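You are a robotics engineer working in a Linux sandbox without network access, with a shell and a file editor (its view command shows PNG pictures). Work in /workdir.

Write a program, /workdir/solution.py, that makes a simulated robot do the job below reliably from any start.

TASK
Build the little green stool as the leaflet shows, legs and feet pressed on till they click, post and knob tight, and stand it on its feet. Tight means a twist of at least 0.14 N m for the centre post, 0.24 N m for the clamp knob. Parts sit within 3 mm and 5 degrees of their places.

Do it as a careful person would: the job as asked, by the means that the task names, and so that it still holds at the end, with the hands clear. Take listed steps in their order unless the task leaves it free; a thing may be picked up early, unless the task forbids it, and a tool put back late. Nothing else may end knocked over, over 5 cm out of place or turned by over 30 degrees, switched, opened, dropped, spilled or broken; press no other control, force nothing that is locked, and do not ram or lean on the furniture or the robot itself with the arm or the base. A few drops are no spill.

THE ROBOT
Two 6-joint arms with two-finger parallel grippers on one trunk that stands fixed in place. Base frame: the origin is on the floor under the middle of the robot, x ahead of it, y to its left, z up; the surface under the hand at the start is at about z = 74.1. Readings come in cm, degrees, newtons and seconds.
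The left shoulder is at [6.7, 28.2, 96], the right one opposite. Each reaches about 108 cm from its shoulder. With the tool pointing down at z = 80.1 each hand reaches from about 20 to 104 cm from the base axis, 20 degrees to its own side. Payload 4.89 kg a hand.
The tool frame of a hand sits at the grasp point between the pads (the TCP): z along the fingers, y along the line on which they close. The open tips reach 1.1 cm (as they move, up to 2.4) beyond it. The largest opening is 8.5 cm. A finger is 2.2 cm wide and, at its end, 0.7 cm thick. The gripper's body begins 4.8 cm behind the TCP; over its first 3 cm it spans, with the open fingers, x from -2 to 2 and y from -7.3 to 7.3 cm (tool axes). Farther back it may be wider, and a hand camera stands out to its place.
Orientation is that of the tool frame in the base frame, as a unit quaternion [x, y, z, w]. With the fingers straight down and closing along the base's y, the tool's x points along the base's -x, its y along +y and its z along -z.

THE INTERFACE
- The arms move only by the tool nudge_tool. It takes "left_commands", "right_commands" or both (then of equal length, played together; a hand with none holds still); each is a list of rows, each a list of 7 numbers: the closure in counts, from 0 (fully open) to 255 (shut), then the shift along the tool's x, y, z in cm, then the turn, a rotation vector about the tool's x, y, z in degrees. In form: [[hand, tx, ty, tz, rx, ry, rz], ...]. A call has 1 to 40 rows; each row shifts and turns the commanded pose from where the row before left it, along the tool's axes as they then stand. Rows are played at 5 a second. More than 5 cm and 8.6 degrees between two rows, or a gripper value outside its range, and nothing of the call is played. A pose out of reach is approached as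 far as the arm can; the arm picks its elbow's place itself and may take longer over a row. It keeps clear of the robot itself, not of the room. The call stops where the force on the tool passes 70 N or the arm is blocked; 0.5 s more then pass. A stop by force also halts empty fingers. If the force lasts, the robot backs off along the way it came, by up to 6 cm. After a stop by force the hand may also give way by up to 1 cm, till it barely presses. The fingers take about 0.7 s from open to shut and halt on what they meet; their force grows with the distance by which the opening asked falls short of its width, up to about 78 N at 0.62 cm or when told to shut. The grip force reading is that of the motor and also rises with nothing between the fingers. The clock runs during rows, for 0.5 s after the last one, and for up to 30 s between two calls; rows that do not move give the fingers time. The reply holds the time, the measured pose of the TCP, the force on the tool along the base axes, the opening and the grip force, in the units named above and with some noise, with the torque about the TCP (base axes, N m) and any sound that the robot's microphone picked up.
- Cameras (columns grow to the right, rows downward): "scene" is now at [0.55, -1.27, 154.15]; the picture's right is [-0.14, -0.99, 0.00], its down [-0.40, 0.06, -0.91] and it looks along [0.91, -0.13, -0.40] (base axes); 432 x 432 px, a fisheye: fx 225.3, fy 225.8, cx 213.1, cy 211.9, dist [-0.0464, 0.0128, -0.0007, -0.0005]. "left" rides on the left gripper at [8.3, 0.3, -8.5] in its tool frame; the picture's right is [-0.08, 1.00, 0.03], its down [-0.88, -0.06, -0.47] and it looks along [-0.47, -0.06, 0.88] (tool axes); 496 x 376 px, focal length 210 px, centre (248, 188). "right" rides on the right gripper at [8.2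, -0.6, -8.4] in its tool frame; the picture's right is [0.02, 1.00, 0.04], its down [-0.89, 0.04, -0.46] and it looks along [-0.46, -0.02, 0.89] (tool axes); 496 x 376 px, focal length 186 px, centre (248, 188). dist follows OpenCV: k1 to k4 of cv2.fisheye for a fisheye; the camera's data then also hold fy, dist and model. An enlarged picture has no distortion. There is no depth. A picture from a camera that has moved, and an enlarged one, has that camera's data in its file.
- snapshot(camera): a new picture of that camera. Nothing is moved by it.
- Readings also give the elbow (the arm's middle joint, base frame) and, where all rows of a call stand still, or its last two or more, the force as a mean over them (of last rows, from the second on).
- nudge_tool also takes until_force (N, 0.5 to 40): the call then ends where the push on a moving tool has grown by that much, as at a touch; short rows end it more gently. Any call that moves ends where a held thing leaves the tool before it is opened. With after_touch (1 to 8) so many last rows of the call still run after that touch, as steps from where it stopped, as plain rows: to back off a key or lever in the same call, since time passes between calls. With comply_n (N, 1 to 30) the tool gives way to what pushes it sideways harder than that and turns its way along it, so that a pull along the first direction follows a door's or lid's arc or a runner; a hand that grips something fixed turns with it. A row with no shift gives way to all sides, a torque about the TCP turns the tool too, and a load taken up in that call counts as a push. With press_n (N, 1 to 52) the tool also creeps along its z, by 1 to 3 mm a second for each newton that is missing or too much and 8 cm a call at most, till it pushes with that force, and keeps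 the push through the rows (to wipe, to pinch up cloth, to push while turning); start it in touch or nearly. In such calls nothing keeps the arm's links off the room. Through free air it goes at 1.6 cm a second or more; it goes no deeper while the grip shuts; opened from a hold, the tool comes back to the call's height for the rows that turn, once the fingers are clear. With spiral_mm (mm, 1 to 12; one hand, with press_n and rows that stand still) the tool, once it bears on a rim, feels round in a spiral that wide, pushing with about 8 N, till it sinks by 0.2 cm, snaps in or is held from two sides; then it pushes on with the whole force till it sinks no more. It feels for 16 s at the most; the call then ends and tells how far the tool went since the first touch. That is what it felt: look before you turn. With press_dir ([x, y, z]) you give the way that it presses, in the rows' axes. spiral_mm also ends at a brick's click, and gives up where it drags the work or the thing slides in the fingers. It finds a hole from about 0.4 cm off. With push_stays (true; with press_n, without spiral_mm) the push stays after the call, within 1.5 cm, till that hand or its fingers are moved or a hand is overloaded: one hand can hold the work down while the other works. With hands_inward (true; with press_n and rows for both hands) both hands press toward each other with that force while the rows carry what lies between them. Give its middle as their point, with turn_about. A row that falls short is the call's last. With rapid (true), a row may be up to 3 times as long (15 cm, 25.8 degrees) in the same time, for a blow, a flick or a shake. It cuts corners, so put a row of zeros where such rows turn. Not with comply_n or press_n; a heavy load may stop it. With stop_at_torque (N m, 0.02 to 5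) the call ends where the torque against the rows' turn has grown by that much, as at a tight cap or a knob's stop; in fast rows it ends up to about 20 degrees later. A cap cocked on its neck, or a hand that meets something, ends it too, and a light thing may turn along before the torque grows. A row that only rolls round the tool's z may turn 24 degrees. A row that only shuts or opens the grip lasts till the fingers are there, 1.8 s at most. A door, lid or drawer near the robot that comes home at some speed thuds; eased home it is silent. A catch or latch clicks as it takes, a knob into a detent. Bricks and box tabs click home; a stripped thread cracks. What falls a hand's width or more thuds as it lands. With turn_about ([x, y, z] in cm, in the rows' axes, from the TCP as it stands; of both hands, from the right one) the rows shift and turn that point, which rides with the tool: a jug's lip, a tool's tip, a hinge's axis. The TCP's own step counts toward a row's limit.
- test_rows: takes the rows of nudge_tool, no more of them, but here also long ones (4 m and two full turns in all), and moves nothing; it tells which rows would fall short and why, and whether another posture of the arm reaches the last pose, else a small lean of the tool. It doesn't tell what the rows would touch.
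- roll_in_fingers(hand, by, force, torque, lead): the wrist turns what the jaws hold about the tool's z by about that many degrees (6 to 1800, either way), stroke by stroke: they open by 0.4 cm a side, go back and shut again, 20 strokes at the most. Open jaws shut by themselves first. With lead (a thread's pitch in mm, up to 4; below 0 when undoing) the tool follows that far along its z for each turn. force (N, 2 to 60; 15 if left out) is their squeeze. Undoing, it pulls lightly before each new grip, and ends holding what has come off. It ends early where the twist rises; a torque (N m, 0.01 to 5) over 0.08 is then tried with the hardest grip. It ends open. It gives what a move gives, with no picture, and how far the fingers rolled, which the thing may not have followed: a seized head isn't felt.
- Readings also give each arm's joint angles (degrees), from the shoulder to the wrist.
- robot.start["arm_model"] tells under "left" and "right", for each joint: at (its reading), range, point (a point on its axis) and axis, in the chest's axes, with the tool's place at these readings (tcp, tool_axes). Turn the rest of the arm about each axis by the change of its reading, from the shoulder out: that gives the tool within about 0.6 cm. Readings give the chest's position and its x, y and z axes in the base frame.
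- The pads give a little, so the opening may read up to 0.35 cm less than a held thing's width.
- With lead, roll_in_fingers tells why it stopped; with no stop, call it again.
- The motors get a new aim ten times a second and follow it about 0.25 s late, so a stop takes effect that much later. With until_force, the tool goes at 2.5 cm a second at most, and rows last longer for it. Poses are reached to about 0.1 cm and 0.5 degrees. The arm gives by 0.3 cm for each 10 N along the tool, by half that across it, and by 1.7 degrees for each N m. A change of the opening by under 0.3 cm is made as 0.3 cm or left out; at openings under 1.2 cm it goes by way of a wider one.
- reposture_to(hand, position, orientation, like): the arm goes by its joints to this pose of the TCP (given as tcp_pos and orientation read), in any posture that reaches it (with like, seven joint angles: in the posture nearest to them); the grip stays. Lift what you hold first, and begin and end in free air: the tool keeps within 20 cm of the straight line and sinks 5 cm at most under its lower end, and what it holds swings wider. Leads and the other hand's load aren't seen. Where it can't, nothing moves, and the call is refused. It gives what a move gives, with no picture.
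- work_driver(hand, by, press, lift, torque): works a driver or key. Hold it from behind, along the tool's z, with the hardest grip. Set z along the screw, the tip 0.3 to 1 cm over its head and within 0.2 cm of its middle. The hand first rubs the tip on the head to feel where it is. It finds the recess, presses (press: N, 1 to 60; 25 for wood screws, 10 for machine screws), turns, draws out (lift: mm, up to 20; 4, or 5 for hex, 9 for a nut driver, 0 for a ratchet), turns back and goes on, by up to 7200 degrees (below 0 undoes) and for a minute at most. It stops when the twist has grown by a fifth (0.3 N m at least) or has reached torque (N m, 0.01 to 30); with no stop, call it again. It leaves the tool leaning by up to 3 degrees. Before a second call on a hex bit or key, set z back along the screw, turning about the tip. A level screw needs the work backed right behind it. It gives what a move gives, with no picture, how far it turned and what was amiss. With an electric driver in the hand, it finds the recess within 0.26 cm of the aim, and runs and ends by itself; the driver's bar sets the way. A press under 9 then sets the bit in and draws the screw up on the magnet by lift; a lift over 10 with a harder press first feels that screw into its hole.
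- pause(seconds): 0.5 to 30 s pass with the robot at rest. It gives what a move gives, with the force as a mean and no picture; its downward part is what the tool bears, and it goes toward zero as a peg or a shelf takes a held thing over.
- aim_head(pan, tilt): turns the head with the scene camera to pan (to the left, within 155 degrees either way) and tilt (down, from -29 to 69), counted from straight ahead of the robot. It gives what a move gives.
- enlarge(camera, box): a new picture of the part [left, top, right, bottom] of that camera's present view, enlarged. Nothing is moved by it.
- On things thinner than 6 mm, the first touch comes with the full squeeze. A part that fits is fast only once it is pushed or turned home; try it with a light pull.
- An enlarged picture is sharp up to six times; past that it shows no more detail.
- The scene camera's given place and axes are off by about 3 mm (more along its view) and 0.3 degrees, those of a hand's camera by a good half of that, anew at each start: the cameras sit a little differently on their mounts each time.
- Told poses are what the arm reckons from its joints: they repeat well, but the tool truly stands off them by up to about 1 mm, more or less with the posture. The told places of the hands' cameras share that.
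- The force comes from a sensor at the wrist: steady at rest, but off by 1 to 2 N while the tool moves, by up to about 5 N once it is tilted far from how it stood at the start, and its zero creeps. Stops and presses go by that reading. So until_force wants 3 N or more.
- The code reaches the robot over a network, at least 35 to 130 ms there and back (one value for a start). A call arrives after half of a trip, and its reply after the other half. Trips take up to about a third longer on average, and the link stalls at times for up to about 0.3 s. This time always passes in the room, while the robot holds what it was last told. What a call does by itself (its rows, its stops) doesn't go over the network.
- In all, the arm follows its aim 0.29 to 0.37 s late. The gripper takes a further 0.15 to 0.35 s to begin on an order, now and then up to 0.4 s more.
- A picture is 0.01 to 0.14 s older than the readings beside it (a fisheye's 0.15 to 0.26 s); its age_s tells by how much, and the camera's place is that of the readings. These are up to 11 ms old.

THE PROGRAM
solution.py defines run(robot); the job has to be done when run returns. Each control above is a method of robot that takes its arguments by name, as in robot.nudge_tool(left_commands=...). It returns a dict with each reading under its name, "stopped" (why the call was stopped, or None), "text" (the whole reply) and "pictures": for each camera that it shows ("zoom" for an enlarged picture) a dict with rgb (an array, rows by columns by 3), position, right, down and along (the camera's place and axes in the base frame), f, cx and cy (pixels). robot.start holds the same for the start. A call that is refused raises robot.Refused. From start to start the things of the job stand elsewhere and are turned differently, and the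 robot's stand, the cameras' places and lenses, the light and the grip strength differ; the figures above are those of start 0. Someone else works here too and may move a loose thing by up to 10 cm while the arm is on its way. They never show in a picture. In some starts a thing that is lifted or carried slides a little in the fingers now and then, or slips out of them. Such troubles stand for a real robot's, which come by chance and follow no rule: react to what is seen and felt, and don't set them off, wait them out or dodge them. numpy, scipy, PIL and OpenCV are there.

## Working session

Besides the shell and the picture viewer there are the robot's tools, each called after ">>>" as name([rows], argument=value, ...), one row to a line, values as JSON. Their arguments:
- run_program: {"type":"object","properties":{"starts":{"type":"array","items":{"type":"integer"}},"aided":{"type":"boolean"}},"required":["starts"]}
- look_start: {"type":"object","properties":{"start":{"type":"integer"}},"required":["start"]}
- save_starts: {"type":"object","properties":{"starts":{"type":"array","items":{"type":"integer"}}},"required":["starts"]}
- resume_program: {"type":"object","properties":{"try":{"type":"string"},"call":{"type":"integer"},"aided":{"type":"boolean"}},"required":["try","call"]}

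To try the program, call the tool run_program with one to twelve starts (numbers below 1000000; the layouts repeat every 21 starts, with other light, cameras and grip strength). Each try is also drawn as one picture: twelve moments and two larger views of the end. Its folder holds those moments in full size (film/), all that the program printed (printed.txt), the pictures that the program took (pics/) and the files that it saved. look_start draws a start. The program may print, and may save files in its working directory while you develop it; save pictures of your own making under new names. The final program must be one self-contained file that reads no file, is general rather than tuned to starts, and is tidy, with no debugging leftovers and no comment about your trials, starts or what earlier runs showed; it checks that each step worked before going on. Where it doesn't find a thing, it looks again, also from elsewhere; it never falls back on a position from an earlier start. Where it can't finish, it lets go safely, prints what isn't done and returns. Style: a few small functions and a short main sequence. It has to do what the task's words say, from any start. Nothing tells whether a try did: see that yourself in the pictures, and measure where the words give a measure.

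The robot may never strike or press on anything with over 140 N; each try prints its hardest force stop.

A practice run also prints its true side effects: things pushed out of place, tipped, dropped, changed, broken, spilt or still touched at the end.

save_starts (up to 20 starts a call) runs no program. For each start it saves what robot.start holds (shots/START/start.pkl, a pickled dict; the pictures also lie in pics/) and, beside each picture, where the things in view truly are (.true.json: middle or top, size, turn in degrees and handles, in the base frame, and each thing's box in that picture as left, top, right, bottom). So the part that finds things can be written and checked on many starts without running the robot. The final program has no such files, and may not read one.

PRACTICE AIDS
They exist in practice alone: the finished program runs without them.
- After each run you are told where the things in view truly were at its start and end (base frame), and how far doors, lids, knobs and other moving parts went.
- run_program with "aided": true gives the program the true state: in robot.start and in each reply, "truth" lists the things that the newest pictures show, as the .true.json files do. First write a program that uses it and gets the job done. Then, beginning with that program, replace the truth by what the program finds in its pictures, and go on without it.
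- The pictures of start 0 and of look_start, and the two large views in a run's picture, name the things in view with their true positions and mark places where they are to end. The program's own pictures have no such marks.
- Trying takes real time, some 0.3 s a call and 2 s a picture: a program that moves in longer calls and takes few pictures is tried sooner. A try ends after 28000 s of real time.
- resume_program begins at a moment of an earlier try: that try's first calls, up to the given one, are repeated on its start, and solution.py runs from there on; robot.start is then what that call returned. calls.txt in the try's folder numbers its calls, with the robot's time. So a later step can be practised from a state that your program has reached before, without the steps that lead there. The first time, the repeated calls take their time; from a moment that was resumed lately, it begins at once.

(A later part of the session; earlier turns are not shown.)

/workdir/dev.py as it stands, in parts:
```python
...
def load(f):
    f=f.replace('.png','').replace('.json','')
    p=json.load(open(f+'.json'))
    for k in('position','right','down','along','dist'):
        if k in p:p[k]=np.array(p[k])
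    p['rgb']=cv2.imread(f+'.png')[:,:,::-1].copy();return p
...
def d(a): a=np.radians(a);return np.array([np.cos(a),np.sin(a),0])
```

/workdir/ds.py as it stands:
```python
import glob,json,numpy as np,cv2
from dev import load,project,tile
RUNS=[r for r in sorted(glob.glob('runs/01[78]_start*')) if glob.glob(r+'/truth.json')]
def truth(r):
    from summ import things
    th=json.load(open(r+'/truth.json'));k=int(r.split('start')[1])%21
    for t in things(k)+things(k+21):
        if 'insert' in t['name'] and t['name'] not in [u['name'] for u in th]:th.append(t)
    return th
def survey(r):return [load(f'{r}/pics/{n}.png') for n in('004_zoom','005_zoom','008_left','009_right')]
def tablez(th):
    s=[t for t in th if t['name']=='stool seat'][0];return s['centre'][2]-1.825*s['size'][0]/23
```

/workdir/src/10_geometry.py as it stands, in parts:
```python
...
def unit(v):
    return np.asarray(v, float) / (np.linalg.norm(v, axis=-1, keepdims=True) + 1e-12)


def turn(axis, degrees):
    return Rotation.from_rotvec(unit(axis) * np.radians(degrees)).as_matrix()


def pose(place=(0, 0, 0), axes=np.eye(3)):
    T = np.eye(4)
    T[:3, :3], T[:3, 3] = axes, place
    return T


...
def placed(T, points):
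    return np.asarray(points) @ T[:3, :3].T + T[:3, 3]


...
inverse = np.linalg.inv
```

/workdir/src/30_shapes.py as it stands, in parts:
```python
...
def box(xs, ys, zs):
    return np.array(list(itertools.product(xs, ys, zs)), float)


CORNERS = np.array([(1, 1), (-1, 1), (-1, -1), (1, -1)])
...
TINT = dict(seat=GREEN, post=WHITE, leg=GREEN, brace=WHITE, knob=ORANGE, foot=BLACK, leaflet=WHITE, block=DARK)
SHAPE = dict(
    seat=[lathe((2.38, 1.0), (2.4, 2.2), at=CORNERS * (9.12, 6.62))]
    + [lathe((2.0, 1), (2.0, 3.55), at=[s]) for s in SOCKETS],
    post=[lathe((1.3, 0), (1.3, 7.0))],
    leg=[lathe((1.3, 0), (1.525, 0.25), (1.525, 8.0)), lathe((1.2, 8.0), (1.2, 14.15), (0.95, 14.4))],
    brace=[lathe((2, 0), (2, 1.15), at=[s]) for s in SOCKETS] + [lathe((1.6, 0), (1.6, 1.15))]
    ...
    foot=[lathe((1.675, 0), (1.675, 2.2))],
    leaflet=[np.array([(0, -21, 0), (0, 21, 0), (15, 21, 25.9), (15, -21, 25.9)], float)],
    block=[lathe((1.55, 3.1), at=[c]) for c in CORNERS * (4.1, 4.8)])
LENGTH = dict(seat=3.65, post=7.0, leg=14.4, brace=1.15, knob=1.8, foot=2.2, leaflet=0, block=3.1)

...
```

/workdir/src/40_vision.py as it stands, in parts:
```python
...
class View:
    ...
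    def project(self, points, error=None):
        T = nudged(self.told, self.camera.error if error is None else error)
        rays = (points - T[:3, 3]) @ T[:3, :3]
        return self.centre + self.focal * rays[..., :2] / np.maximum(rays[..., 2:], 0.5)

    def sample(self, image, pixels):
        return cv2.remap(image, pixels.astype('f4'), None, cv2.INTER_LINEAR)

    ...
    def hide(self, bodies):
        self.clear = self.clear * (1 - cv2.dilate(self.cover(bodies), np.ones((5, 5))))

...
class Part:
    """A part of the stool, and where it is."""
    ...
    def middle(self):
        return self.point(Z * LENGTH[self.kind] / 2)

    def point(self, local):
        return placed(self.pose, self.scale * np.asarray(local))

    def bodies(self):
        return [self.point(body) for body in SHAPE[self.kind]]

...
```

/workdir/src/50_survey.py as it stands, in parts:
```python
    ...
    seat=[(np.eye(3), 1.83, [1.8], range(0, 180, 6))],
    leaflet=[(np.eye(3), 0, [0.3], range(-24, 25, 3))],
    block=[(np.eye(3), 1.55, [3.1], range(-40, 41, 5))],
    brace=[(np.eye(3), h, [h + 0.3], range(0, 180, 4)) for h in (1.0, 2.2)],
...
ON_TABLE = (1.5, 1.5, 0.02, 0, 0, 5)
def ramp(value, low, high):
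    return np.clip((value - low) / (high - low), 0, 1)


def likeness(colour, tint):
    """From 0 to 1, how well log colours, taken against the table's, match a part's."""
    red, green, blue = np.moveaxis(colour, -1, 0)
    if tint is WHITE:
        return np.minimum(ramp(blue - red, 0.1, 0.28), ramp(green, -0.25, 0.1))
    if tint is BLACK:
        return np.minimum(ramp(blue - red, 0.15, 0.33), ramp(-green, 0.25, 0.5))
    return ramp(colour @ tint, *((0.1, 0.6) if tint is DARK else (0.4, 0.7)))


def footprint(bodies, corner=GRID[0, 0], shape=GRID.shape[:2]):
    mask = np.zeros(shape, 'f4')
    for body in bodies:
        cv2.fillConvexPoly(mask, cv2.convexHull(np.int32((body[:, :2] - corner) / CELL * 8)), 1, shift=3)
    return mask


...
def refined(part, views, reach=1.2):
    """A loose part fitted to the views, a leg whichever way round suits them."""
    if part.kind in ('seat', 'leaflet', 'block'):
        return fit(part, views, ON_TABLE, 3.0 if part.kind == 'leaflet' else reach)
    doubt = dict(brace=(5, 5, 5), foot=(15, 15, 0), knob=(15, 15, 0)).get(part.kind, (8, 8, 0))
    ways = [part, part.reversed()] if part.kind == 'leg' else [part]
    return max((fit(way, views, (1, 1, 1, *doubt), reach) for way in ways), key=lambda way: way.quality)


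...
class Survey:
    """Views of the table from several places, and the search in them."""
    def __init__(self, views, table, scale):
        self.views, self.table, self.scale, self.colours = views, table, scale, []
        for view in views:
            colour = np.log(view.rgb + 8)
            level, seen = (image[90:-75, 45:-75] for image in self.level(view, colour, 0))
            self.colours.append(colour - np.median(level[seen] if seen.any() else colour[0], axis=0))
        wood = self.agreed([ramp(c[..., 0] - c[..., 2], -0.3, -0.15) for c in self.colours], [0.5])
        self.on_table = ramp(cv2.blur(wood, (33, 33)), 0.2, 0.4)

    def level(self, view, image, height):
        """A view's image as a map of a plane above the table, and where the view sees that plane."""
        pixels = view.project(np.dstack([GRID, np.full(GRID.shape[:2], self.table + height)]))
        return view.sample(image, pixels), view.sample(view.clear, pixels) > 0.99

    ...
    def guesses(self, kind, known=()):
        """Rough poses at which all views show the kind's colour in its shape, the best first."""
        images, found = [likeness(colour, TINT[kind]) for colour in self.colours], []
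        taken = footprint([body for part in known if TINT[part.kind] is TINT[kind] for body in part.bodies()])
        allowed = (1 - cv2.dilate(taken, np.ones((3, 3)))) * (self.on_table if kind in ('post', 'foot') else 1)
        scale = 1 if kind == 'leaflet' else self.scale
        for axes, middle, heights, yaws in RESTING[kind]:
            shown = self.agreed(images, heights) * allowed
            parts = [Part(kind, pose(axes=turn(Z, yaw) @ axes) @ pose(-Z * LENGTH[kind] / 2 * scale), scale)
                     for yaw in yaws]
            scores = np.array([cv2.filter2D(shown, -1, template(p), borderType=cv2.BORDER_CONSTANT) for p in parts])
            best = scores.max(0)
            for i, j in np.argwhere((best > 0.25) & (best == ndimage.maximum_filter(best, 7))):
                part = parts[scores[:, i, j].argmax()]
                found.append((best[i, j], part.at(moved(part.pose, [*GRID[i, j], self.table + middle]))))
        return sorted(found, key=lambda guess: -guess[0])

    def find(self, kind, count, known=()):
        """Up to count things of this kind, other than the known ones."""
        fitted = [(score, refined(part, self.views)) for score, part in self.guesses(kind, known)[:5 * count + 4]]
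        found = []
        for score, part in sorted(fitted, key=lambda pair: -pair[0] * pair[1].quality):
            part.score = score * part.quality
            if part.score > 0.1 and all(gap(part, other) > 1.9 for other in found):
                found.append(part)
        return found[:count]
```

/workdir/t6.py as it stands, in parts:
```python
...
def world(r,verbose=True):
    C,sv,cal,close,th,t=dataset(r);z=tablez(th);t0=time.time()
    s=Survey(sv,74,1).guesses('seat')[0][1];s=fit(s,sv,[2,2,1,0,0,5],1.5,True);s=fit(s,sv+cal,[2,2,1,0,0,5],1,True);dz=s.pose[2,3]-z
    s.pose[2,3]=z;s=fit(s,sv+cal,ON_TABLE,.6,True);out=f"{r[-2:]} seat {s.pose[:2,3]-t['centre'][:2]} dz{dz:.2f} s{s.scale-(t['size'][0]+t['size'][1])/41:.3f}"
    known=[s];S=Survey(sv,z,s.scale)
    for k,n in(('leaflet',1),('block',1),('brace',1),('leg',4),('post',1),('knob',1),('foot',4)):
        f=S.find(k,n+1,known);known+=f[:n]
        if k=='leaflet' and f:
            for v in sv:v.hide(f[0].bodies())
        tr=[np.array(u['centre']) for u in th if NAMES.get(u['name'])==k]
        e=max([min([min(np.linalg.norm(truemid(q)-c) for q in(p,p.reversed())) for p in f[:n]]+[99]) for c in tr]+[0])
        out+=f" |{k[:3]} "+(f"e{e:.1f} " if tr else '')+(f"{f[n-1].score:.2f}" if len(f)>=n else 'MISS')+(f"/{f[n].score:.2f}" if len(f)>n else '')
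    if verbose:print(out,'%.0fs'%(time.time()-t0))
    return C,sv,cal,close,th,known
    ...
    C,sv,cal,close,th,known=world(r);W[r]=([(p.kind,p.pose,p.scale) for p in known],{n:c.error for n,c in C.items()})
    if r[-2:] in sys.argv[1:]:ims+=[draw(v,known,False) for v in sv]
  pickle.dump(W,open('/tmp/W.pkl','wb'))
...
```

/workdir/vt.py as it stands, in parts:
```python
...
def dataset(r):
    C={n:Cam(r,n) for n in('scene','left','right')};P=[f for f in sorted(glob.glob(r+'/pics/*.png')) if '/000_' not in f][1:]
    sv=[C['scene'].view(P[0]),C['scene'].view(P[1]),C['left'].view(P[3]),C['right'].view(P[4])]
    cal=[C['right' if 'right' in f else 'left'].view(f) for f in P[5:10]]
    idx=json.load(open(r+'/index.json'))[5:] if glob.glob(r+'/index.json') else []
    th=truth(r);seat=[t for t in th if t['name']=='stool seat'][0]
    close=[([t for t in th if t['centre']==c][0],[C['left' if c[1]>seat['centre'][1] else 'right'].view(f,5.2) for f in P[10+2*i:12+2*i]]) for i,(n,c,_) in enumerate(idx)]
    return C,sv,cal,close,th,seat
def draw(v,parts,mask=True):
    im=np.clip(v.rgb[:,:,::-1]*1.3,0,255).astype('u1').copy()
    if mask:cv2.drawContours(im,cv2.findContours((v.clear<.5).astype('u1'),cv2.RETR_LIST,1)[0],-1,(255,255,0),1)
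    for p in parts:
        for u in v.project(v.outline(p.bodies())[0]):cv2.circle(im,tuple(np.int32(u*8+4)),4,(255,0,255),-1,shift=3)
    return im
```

View /tmp/m.png

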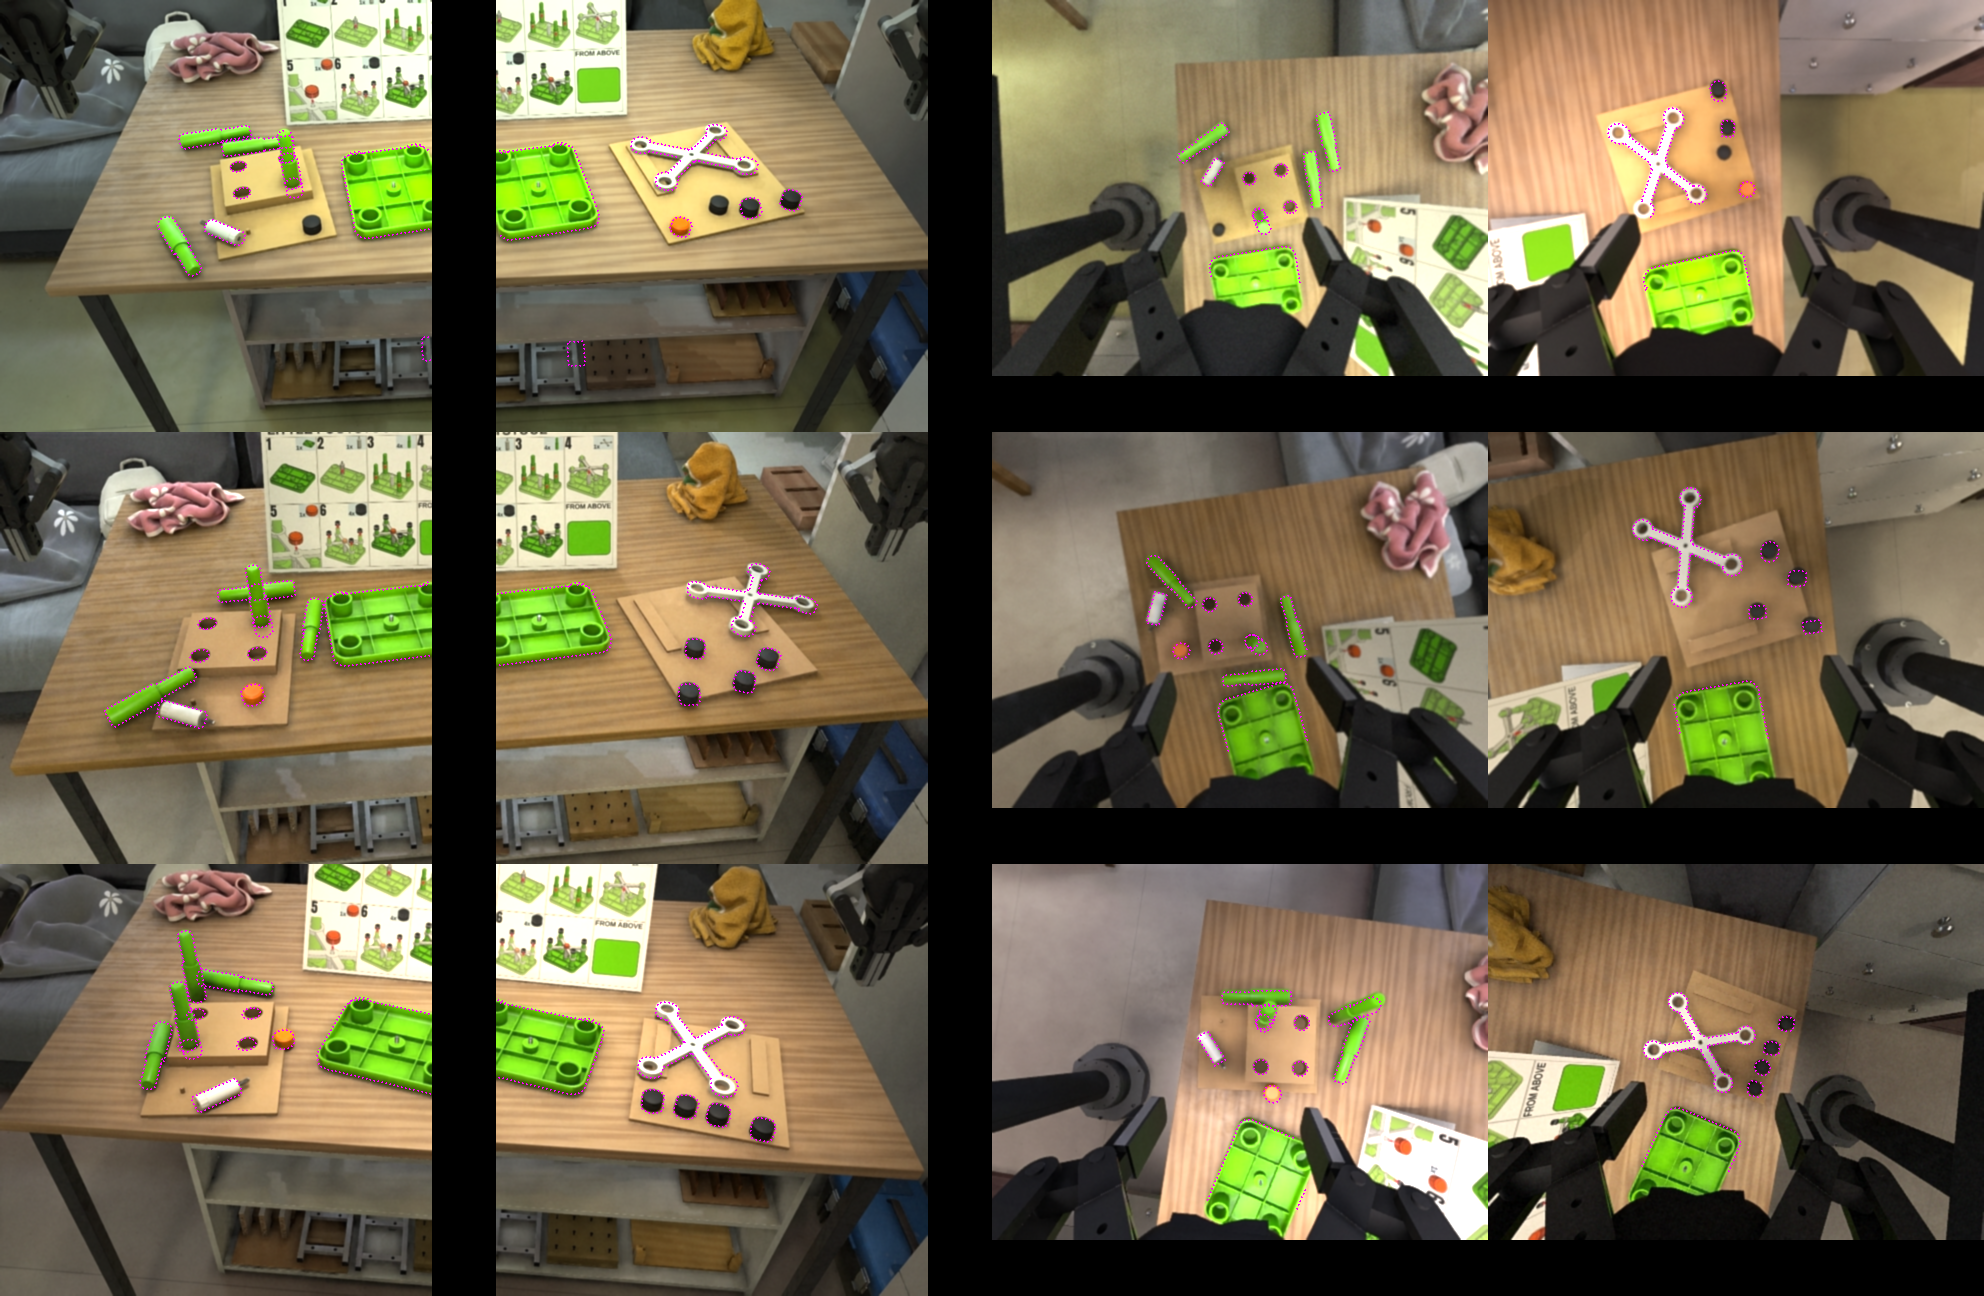

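```bash
cd /workdir && python3 - <<'E'
from ds import *
for r,pts in(('runs/017_start29',[(48,290),(409,266),(150,38),(283,30)]),('runs/017_start34',[(12,338),(402,280),(118,57),(252,47)]),('runs/018_start40',[(20,268),(425,303),(110,30),(272,37)])):
    z=tablez(truth(r));o=[]
    for i,(u,v) in enumerate(pts):
        p=survey(r)[i%2];d=p['along']+(u-p['cx'])/p['f']*p['right']+(v-p['cy'])/p['f']*p['down'];o.append((p['position']+d*(z-p['position'][2])/d[2])[:2])
    import pickle;T=[T for k,T,s in pickle.load(open('/tmp/W.pkl','rb'))[r][0] if k=='leaflet'][0]
    print(np.round((np.array(o)-T[:2,3])@T[:2,:2],1).tolist(),T[:2,3].round(1))
E
```

```text
[[-42.4, 56.3], [-45.2, -60.4], [44.3, 61.1], [36.7, -67.1]] [109.6   6.2]
[[-48.6, 55.0], [-42.8, -61.1], [35.3, 61.6], [35.5, -60.6]] [105.9   2.5]
[[-50.1, 54.0], [-38.2, -63.6], [24.0, 74.6], [45.0, -52.4]] [109.3  -7.8]
```

```bash
cd /workdir && python3 - <<'E'
s=open('src/30_shapes.py').read()
s=s.replace("""    leaflet=[np.array([(0, -21, 0), (0, 21, 0), (15, 21, 25.9), (15, -21, 25.9)], float)],""",
"""    leaflet=[np.array([(0, -21, 0), (0, 21, 0), (15, 21, 25.9), (15, -21, 25.9)])],
    table=[np.array([(0, -58.5, 0), (0, 58.5, 0), (78, 58.5, 0), (78, -58.5, 0)])],
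    tray=[np.insert(CORNERS * (13.8, 12.9), 2, 0.6, axis=1)],""")
s=s.replace("leaflet=0, block=3.1)","block=3.1, leaflet=0, table=0, tray=0)")
open('src/30_shapes.py','w').write(s)
s=open('src/50_survey.py').read()
s=s.replace("    leaflet=[(np.eye(3), 0, [0.3], range(-24, 25, 3))],\n","")
s=s.replace("""    if part.kind in ('seat', 'leaflet', 'block'):
        return fit(part, views, ON_TABLE, 3.0 if part.kind == 'leaflet' else reach)""","""    if part.kind in ('seat', 'leaflet', 'block'):
        return fit(part, views, ON_TABLE, reach)""")
a=s.index("        wood = self.agreed");b=s.index("    def level(")
s=s[:a]+"\n"+s[b:]
s=s.replace("""        allowed = (1 - cv2.dilate(taken, np.ones((3, 3)))) * (self.on_table if kind in ('post', 'foot') else 1)
        scale = 1 if kind == 'leaflet' else self.scale
""","""        allowed, scale = 1 - cv2.dilate(taken, np.ones((3, 3))), self.scale
        for table in (part for part in known if part.kind == 'table'):
            allowed *= cv2.dilate(footprint(table.bodies()), np.ones((13, 13)), iterations=1 + 3 * (kind != 'foot'))
""").replace("if TINT[part.kind] is TINT[kind]","if TINT.get(part.kind) is TINT[kind]")
s=s.replace("ramp(-green, 0.25, 0.5))","ramp(-green, 0.1, 0.45))")
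s=s.replace("""    def find(self, kind""","""    def sweep(self, kind, near, xs, ys, yaws, rate):
        \"\"\"A flat, four-sided thing: the pose at which the steps in colour across its edges rate best.\"\"\"
        corners = SHAPE[kind][0]
        sides = np.roll(corners, -1, axis=0) - corners
        edge = corners + sides * np.linspace(0.04, 0.96, 20)[:, None, None]
        inward = unit(np.roll(sides, -1, axis=0))
        pairs = np.concatenate([edge + 0.8 * inward, edge - 1.0 * inward]).reshape(-1, 3)
        places, rated = box(near[0] + np.array(xs), near[1] + np.array(ys), [self.table]), []
        for yaw in yaws:
            score = 0
            for view, colour in zip(self.views, self.colours):
                pixels = view.project(places[:, None] + pairs @ turn(Z, yaw).T)
                inner, outer = np.split(view.sample(np.dstack([colour, view.clear]), pixels), 2, axis=1)
                score += rate((inner - outer)[..., :3] * (inner[..., 3:] + outer[..., 3:] > 1.98))
            rated.append((score.max(), yaw, score.argmax()))
        _, yaw, index = max(rated)
        return Part(kind, pose(places[index], turn(Z, yaw)), 1.0)

    def surroundings(self, seat):
        \"\"\"The leaflet, the table and the two cardboard inserts: the flat tray and the block with holes.\"\"\"
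        def lighter(steps):
            return np.clip(steps @ (-0.6, 0, 1.4), -0.1, 0.3).mean(1)

        def warmer(steps):
            return np.clip(steps @ (1.6, 0, -1.2), -0.2, 0.4).mean(1)

        def different(steps):
            steps = np.clip(steps @ np.array([(1, -1, 0), (0, 0.25, 0), (0, -0.7, 0.7)]).T, -0.05, 0.05)
            return np.linalg.norm(steps.mean(1), axis=1) + 0.5 * np.linalg.norm(steps, axis=2).mean(1)

        leaflet = self.sweep('leaflet', seat.middle, range(10, 30), range(-15, 16), range(-21, 22, 3), lighter)
        table = self.sweep('table', leaflet.point(-44 * X), range(-7, 8), range(-12, 13), range(-16, 17), warmer)
        for view in self.views:
            view.hide(leaflet.bodies())
        block = self.find('block', 1, [table])
        side = -1 if block and block[0].middle[1] < seat.middle[1] else 1
        tray = self.sweep('tray', table.point([20, -32 * side, 0]), range(-10, 12), range(-10, 11), range(-30, 31, 4),
                          different)
        return [refined(leaflet, self.views), table, tray] + block

    def find(self, kind""")
s=s.replace("        return [refined(leaflet, self.views), table, tray] + block","        return [leaflet, table, tray] + block").replace("range(-21, 22, 3), lighter)\n","range(-21, 22, 3), lighter)\n        leaflet = refined(leaflet, self.views, 2.0)\n")
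open('src/50_survey.py','w').write(s)
s=open('t6.py').read()
s=s.replace("('leaflet',1),('block',1),","").replace("S=Survey(sv,z,s.scale)\n","""S=Survey(sv,z,s.scale);known+=S.surroundings(s);le,ta,tray,bl=known[1:]
    out+=f" lq{le.quality:.2f} {np.round(placed(inverse(ta.pose),le.middle)[:2])} {np.round((le.middle-s.middle)[:2])}"
    for u in th:
        if 'insert' in u['name']:p=bl.point([-4.3,0,0]) if 'leg' in u['name'] else tray.middle;out+=f" {u['name'][6]}{np.linalg.norm(p[:2]-u['centre'][:2]):.1f}"
""")
s=s.replace("ims+=[draw(v,known,False) for v in sv]","ims+=[draw(v,known,False) for v in dataset(r)[1]]")
open('t6.py','w').write(s)
E
python3 t6.py 31 32 33 | sed 's/seat.*lq/lq/'
```

```text
26 lq0.82 [43. -9.] [18. -6.] b0.5 l0.3 |bra e0.4 0.46 |leg e0.3 0.57/0.11 |pos e44.9 0.22/0.11 |kno e0.4 0.49 |foo e0.4 0.37 5s
27 lq0.57 [45. -3.] [23.  0.] l0.2 b0.6 |bra e0.2 0.51 |leg e0.9 0.34 |pos e0.2 0.44 |kno e0.1 0.52 |foo e0.3 0.44/0.35 5s
28 lq0.65 [43. -0.] [15.  5.] l0.2 |bra e0.4 0.50 |leg e0.3 0.37/0.20 |pos e0.2 0.39 |kno e0.1 0.50 |foo e0.4 0.39 5s
29 lq0.68 [45.  3.] [24.  3.] l0.1 b0.3 |bra e0.2 0.48 |leg e0.5 0.27/0.12 |pos e0.3 0.41 |kno e0.1 0.68 |foo e46.3 0.18/0.16 5s
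30 lq0.58 [45. -3.] [17.  2.] b1.2 l0.0 |bra e0.8 0.36 |leg e0.9 0.47/0.13 |pos e0.4 0.26 |kno e0.2 0.60 |foo e0.5 0.37/0.13 5s
31 lq0.77 [43. -6.] [ 18. -10.] b0.4 l0.3 |bra e0.3 0.45 |leg e0.3 0.52/0.44 |pos e32.9 0.19 |kno e0.3 0.41 |foo e3.1 0.42/0.41 5s
32 lq0.72 [45. -8.] [22. -6.] b0.7 l0.2 |bra e0.3 0.40 |leg e0.5 0.51 |pos e99.0 MISS |kno e0.3 0.67 |foo e0.3 0.50/0.15 4s
33 lq0.48 [44.  2.] [18.  2.] b0.8 l0.3 |bra e0.3 0.37 |leg e1.1 0.31 |pos e0.2 0.43 |kno e0.1 0.61 |foo e0.5 0.36/0.17 5s
34 lq0.65 [45.  0.] [18.  4.] b0.6 l0.4 |bra e0.3 0.42 |leg e0.5 0.35 |pos e0.3 0.48/0.22 |kno e0.2 0.68/0.12 |foo e0.3 0.46/0.12 5s
35 lq0.48 [46.  2.] [17.  1.] b0.4 l0.1 |bra e0.4 0.52 |leg e0.3 0.36/0.10 |pos e0.2 0.62 |kno e0.2 0.75/0.12 |foo e0.5 0.56/0.31 5s
36 lq0.67 [44. -4.] [19. -3.] b0.2 l0.1 |bra e0.1 0.43 |leg e0.4 0.60/0.18 |pos e0.2 0.50 |kno e0.1 0.61 |foo e0.3 0.43/0.18 5s
37 lq0.55 [42. -1.] [18. -2.] l0.2 b0.1 |bra e0.3 0.50 |leg e0.5 0.65 |pos e99.0 MISS |kno e0.3 0.72 |foo e0.2 0.46/0.13 4s
38 lq0.65 [45. -3.] [23. -4.] l0.2 b0.4 |bra e0.4 0.55 |leg e0.5 0.47/0.12 |pos e0.2 0.65 |kno e0.2 0.80 |foo e0.3 0.42/0.29 5s
39 lq0.72 [45. -3.] [19. -2.] b3.7 |bra e0.2 0.39 |leg e0.5 0.61/0.10 |pos e0.5 0.42 |kno e0.2 0.75 |foo e0.4 0.54/0.14 5s
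40 lq0.67 [45. -4.] [22. -3.] l0.3 |bra e0.2 0.46 |leg e1.3 0.22 |pos e0.1 0.31 |kno e0.1 0.59 |foo e0.2 0.53/0.12 4s
41 lq0.83 [45. -5.] [18. -4.] b0.1 l0.4 |bra e0.4 0.48 |leg e0.4 0.31 |pos e0.5 0.35/0.10 |kno e0.4 0.63/0.24 |foo e7.6 0.43/0.40 5s
42 lq0.85 [44.  5.] [24.  8.] b0.5 l0.1 |bra e0.1 0.41 |leg e0.3 0.30/0.25 |pos e0.1 0.41 |kno e0.1 0.62/0.36 |foo e0.3 0.37/0.16 5s
43 lq0.61 [45.  2.] [23. -1.] b0.7 l0.3 |bra e0.4 0.36 |leg e0.3 0.58 |pos e0.3 0.50 |kno e0.3 0.51/0.13 |foo e0.4 0.33 4s
45 lq0.44 [46. -2.] [20. -0.] b0.5 l0.1 |bra e0.4 0.55 |leg e0.7 0.48 |pos e0.3 0.38 |kno e0.3 0.73 |foo e0.5 0.46/0.15 5s
46 lq0.78 [44.  0.] [16.  4.] b0.6 l0.2 |bra e0.4 0.47 |leg e0.5 0.39 |pos e0.6 0.50 |kno e0.3 0.58/0.22 |foo e58.1 MISS 4s
```

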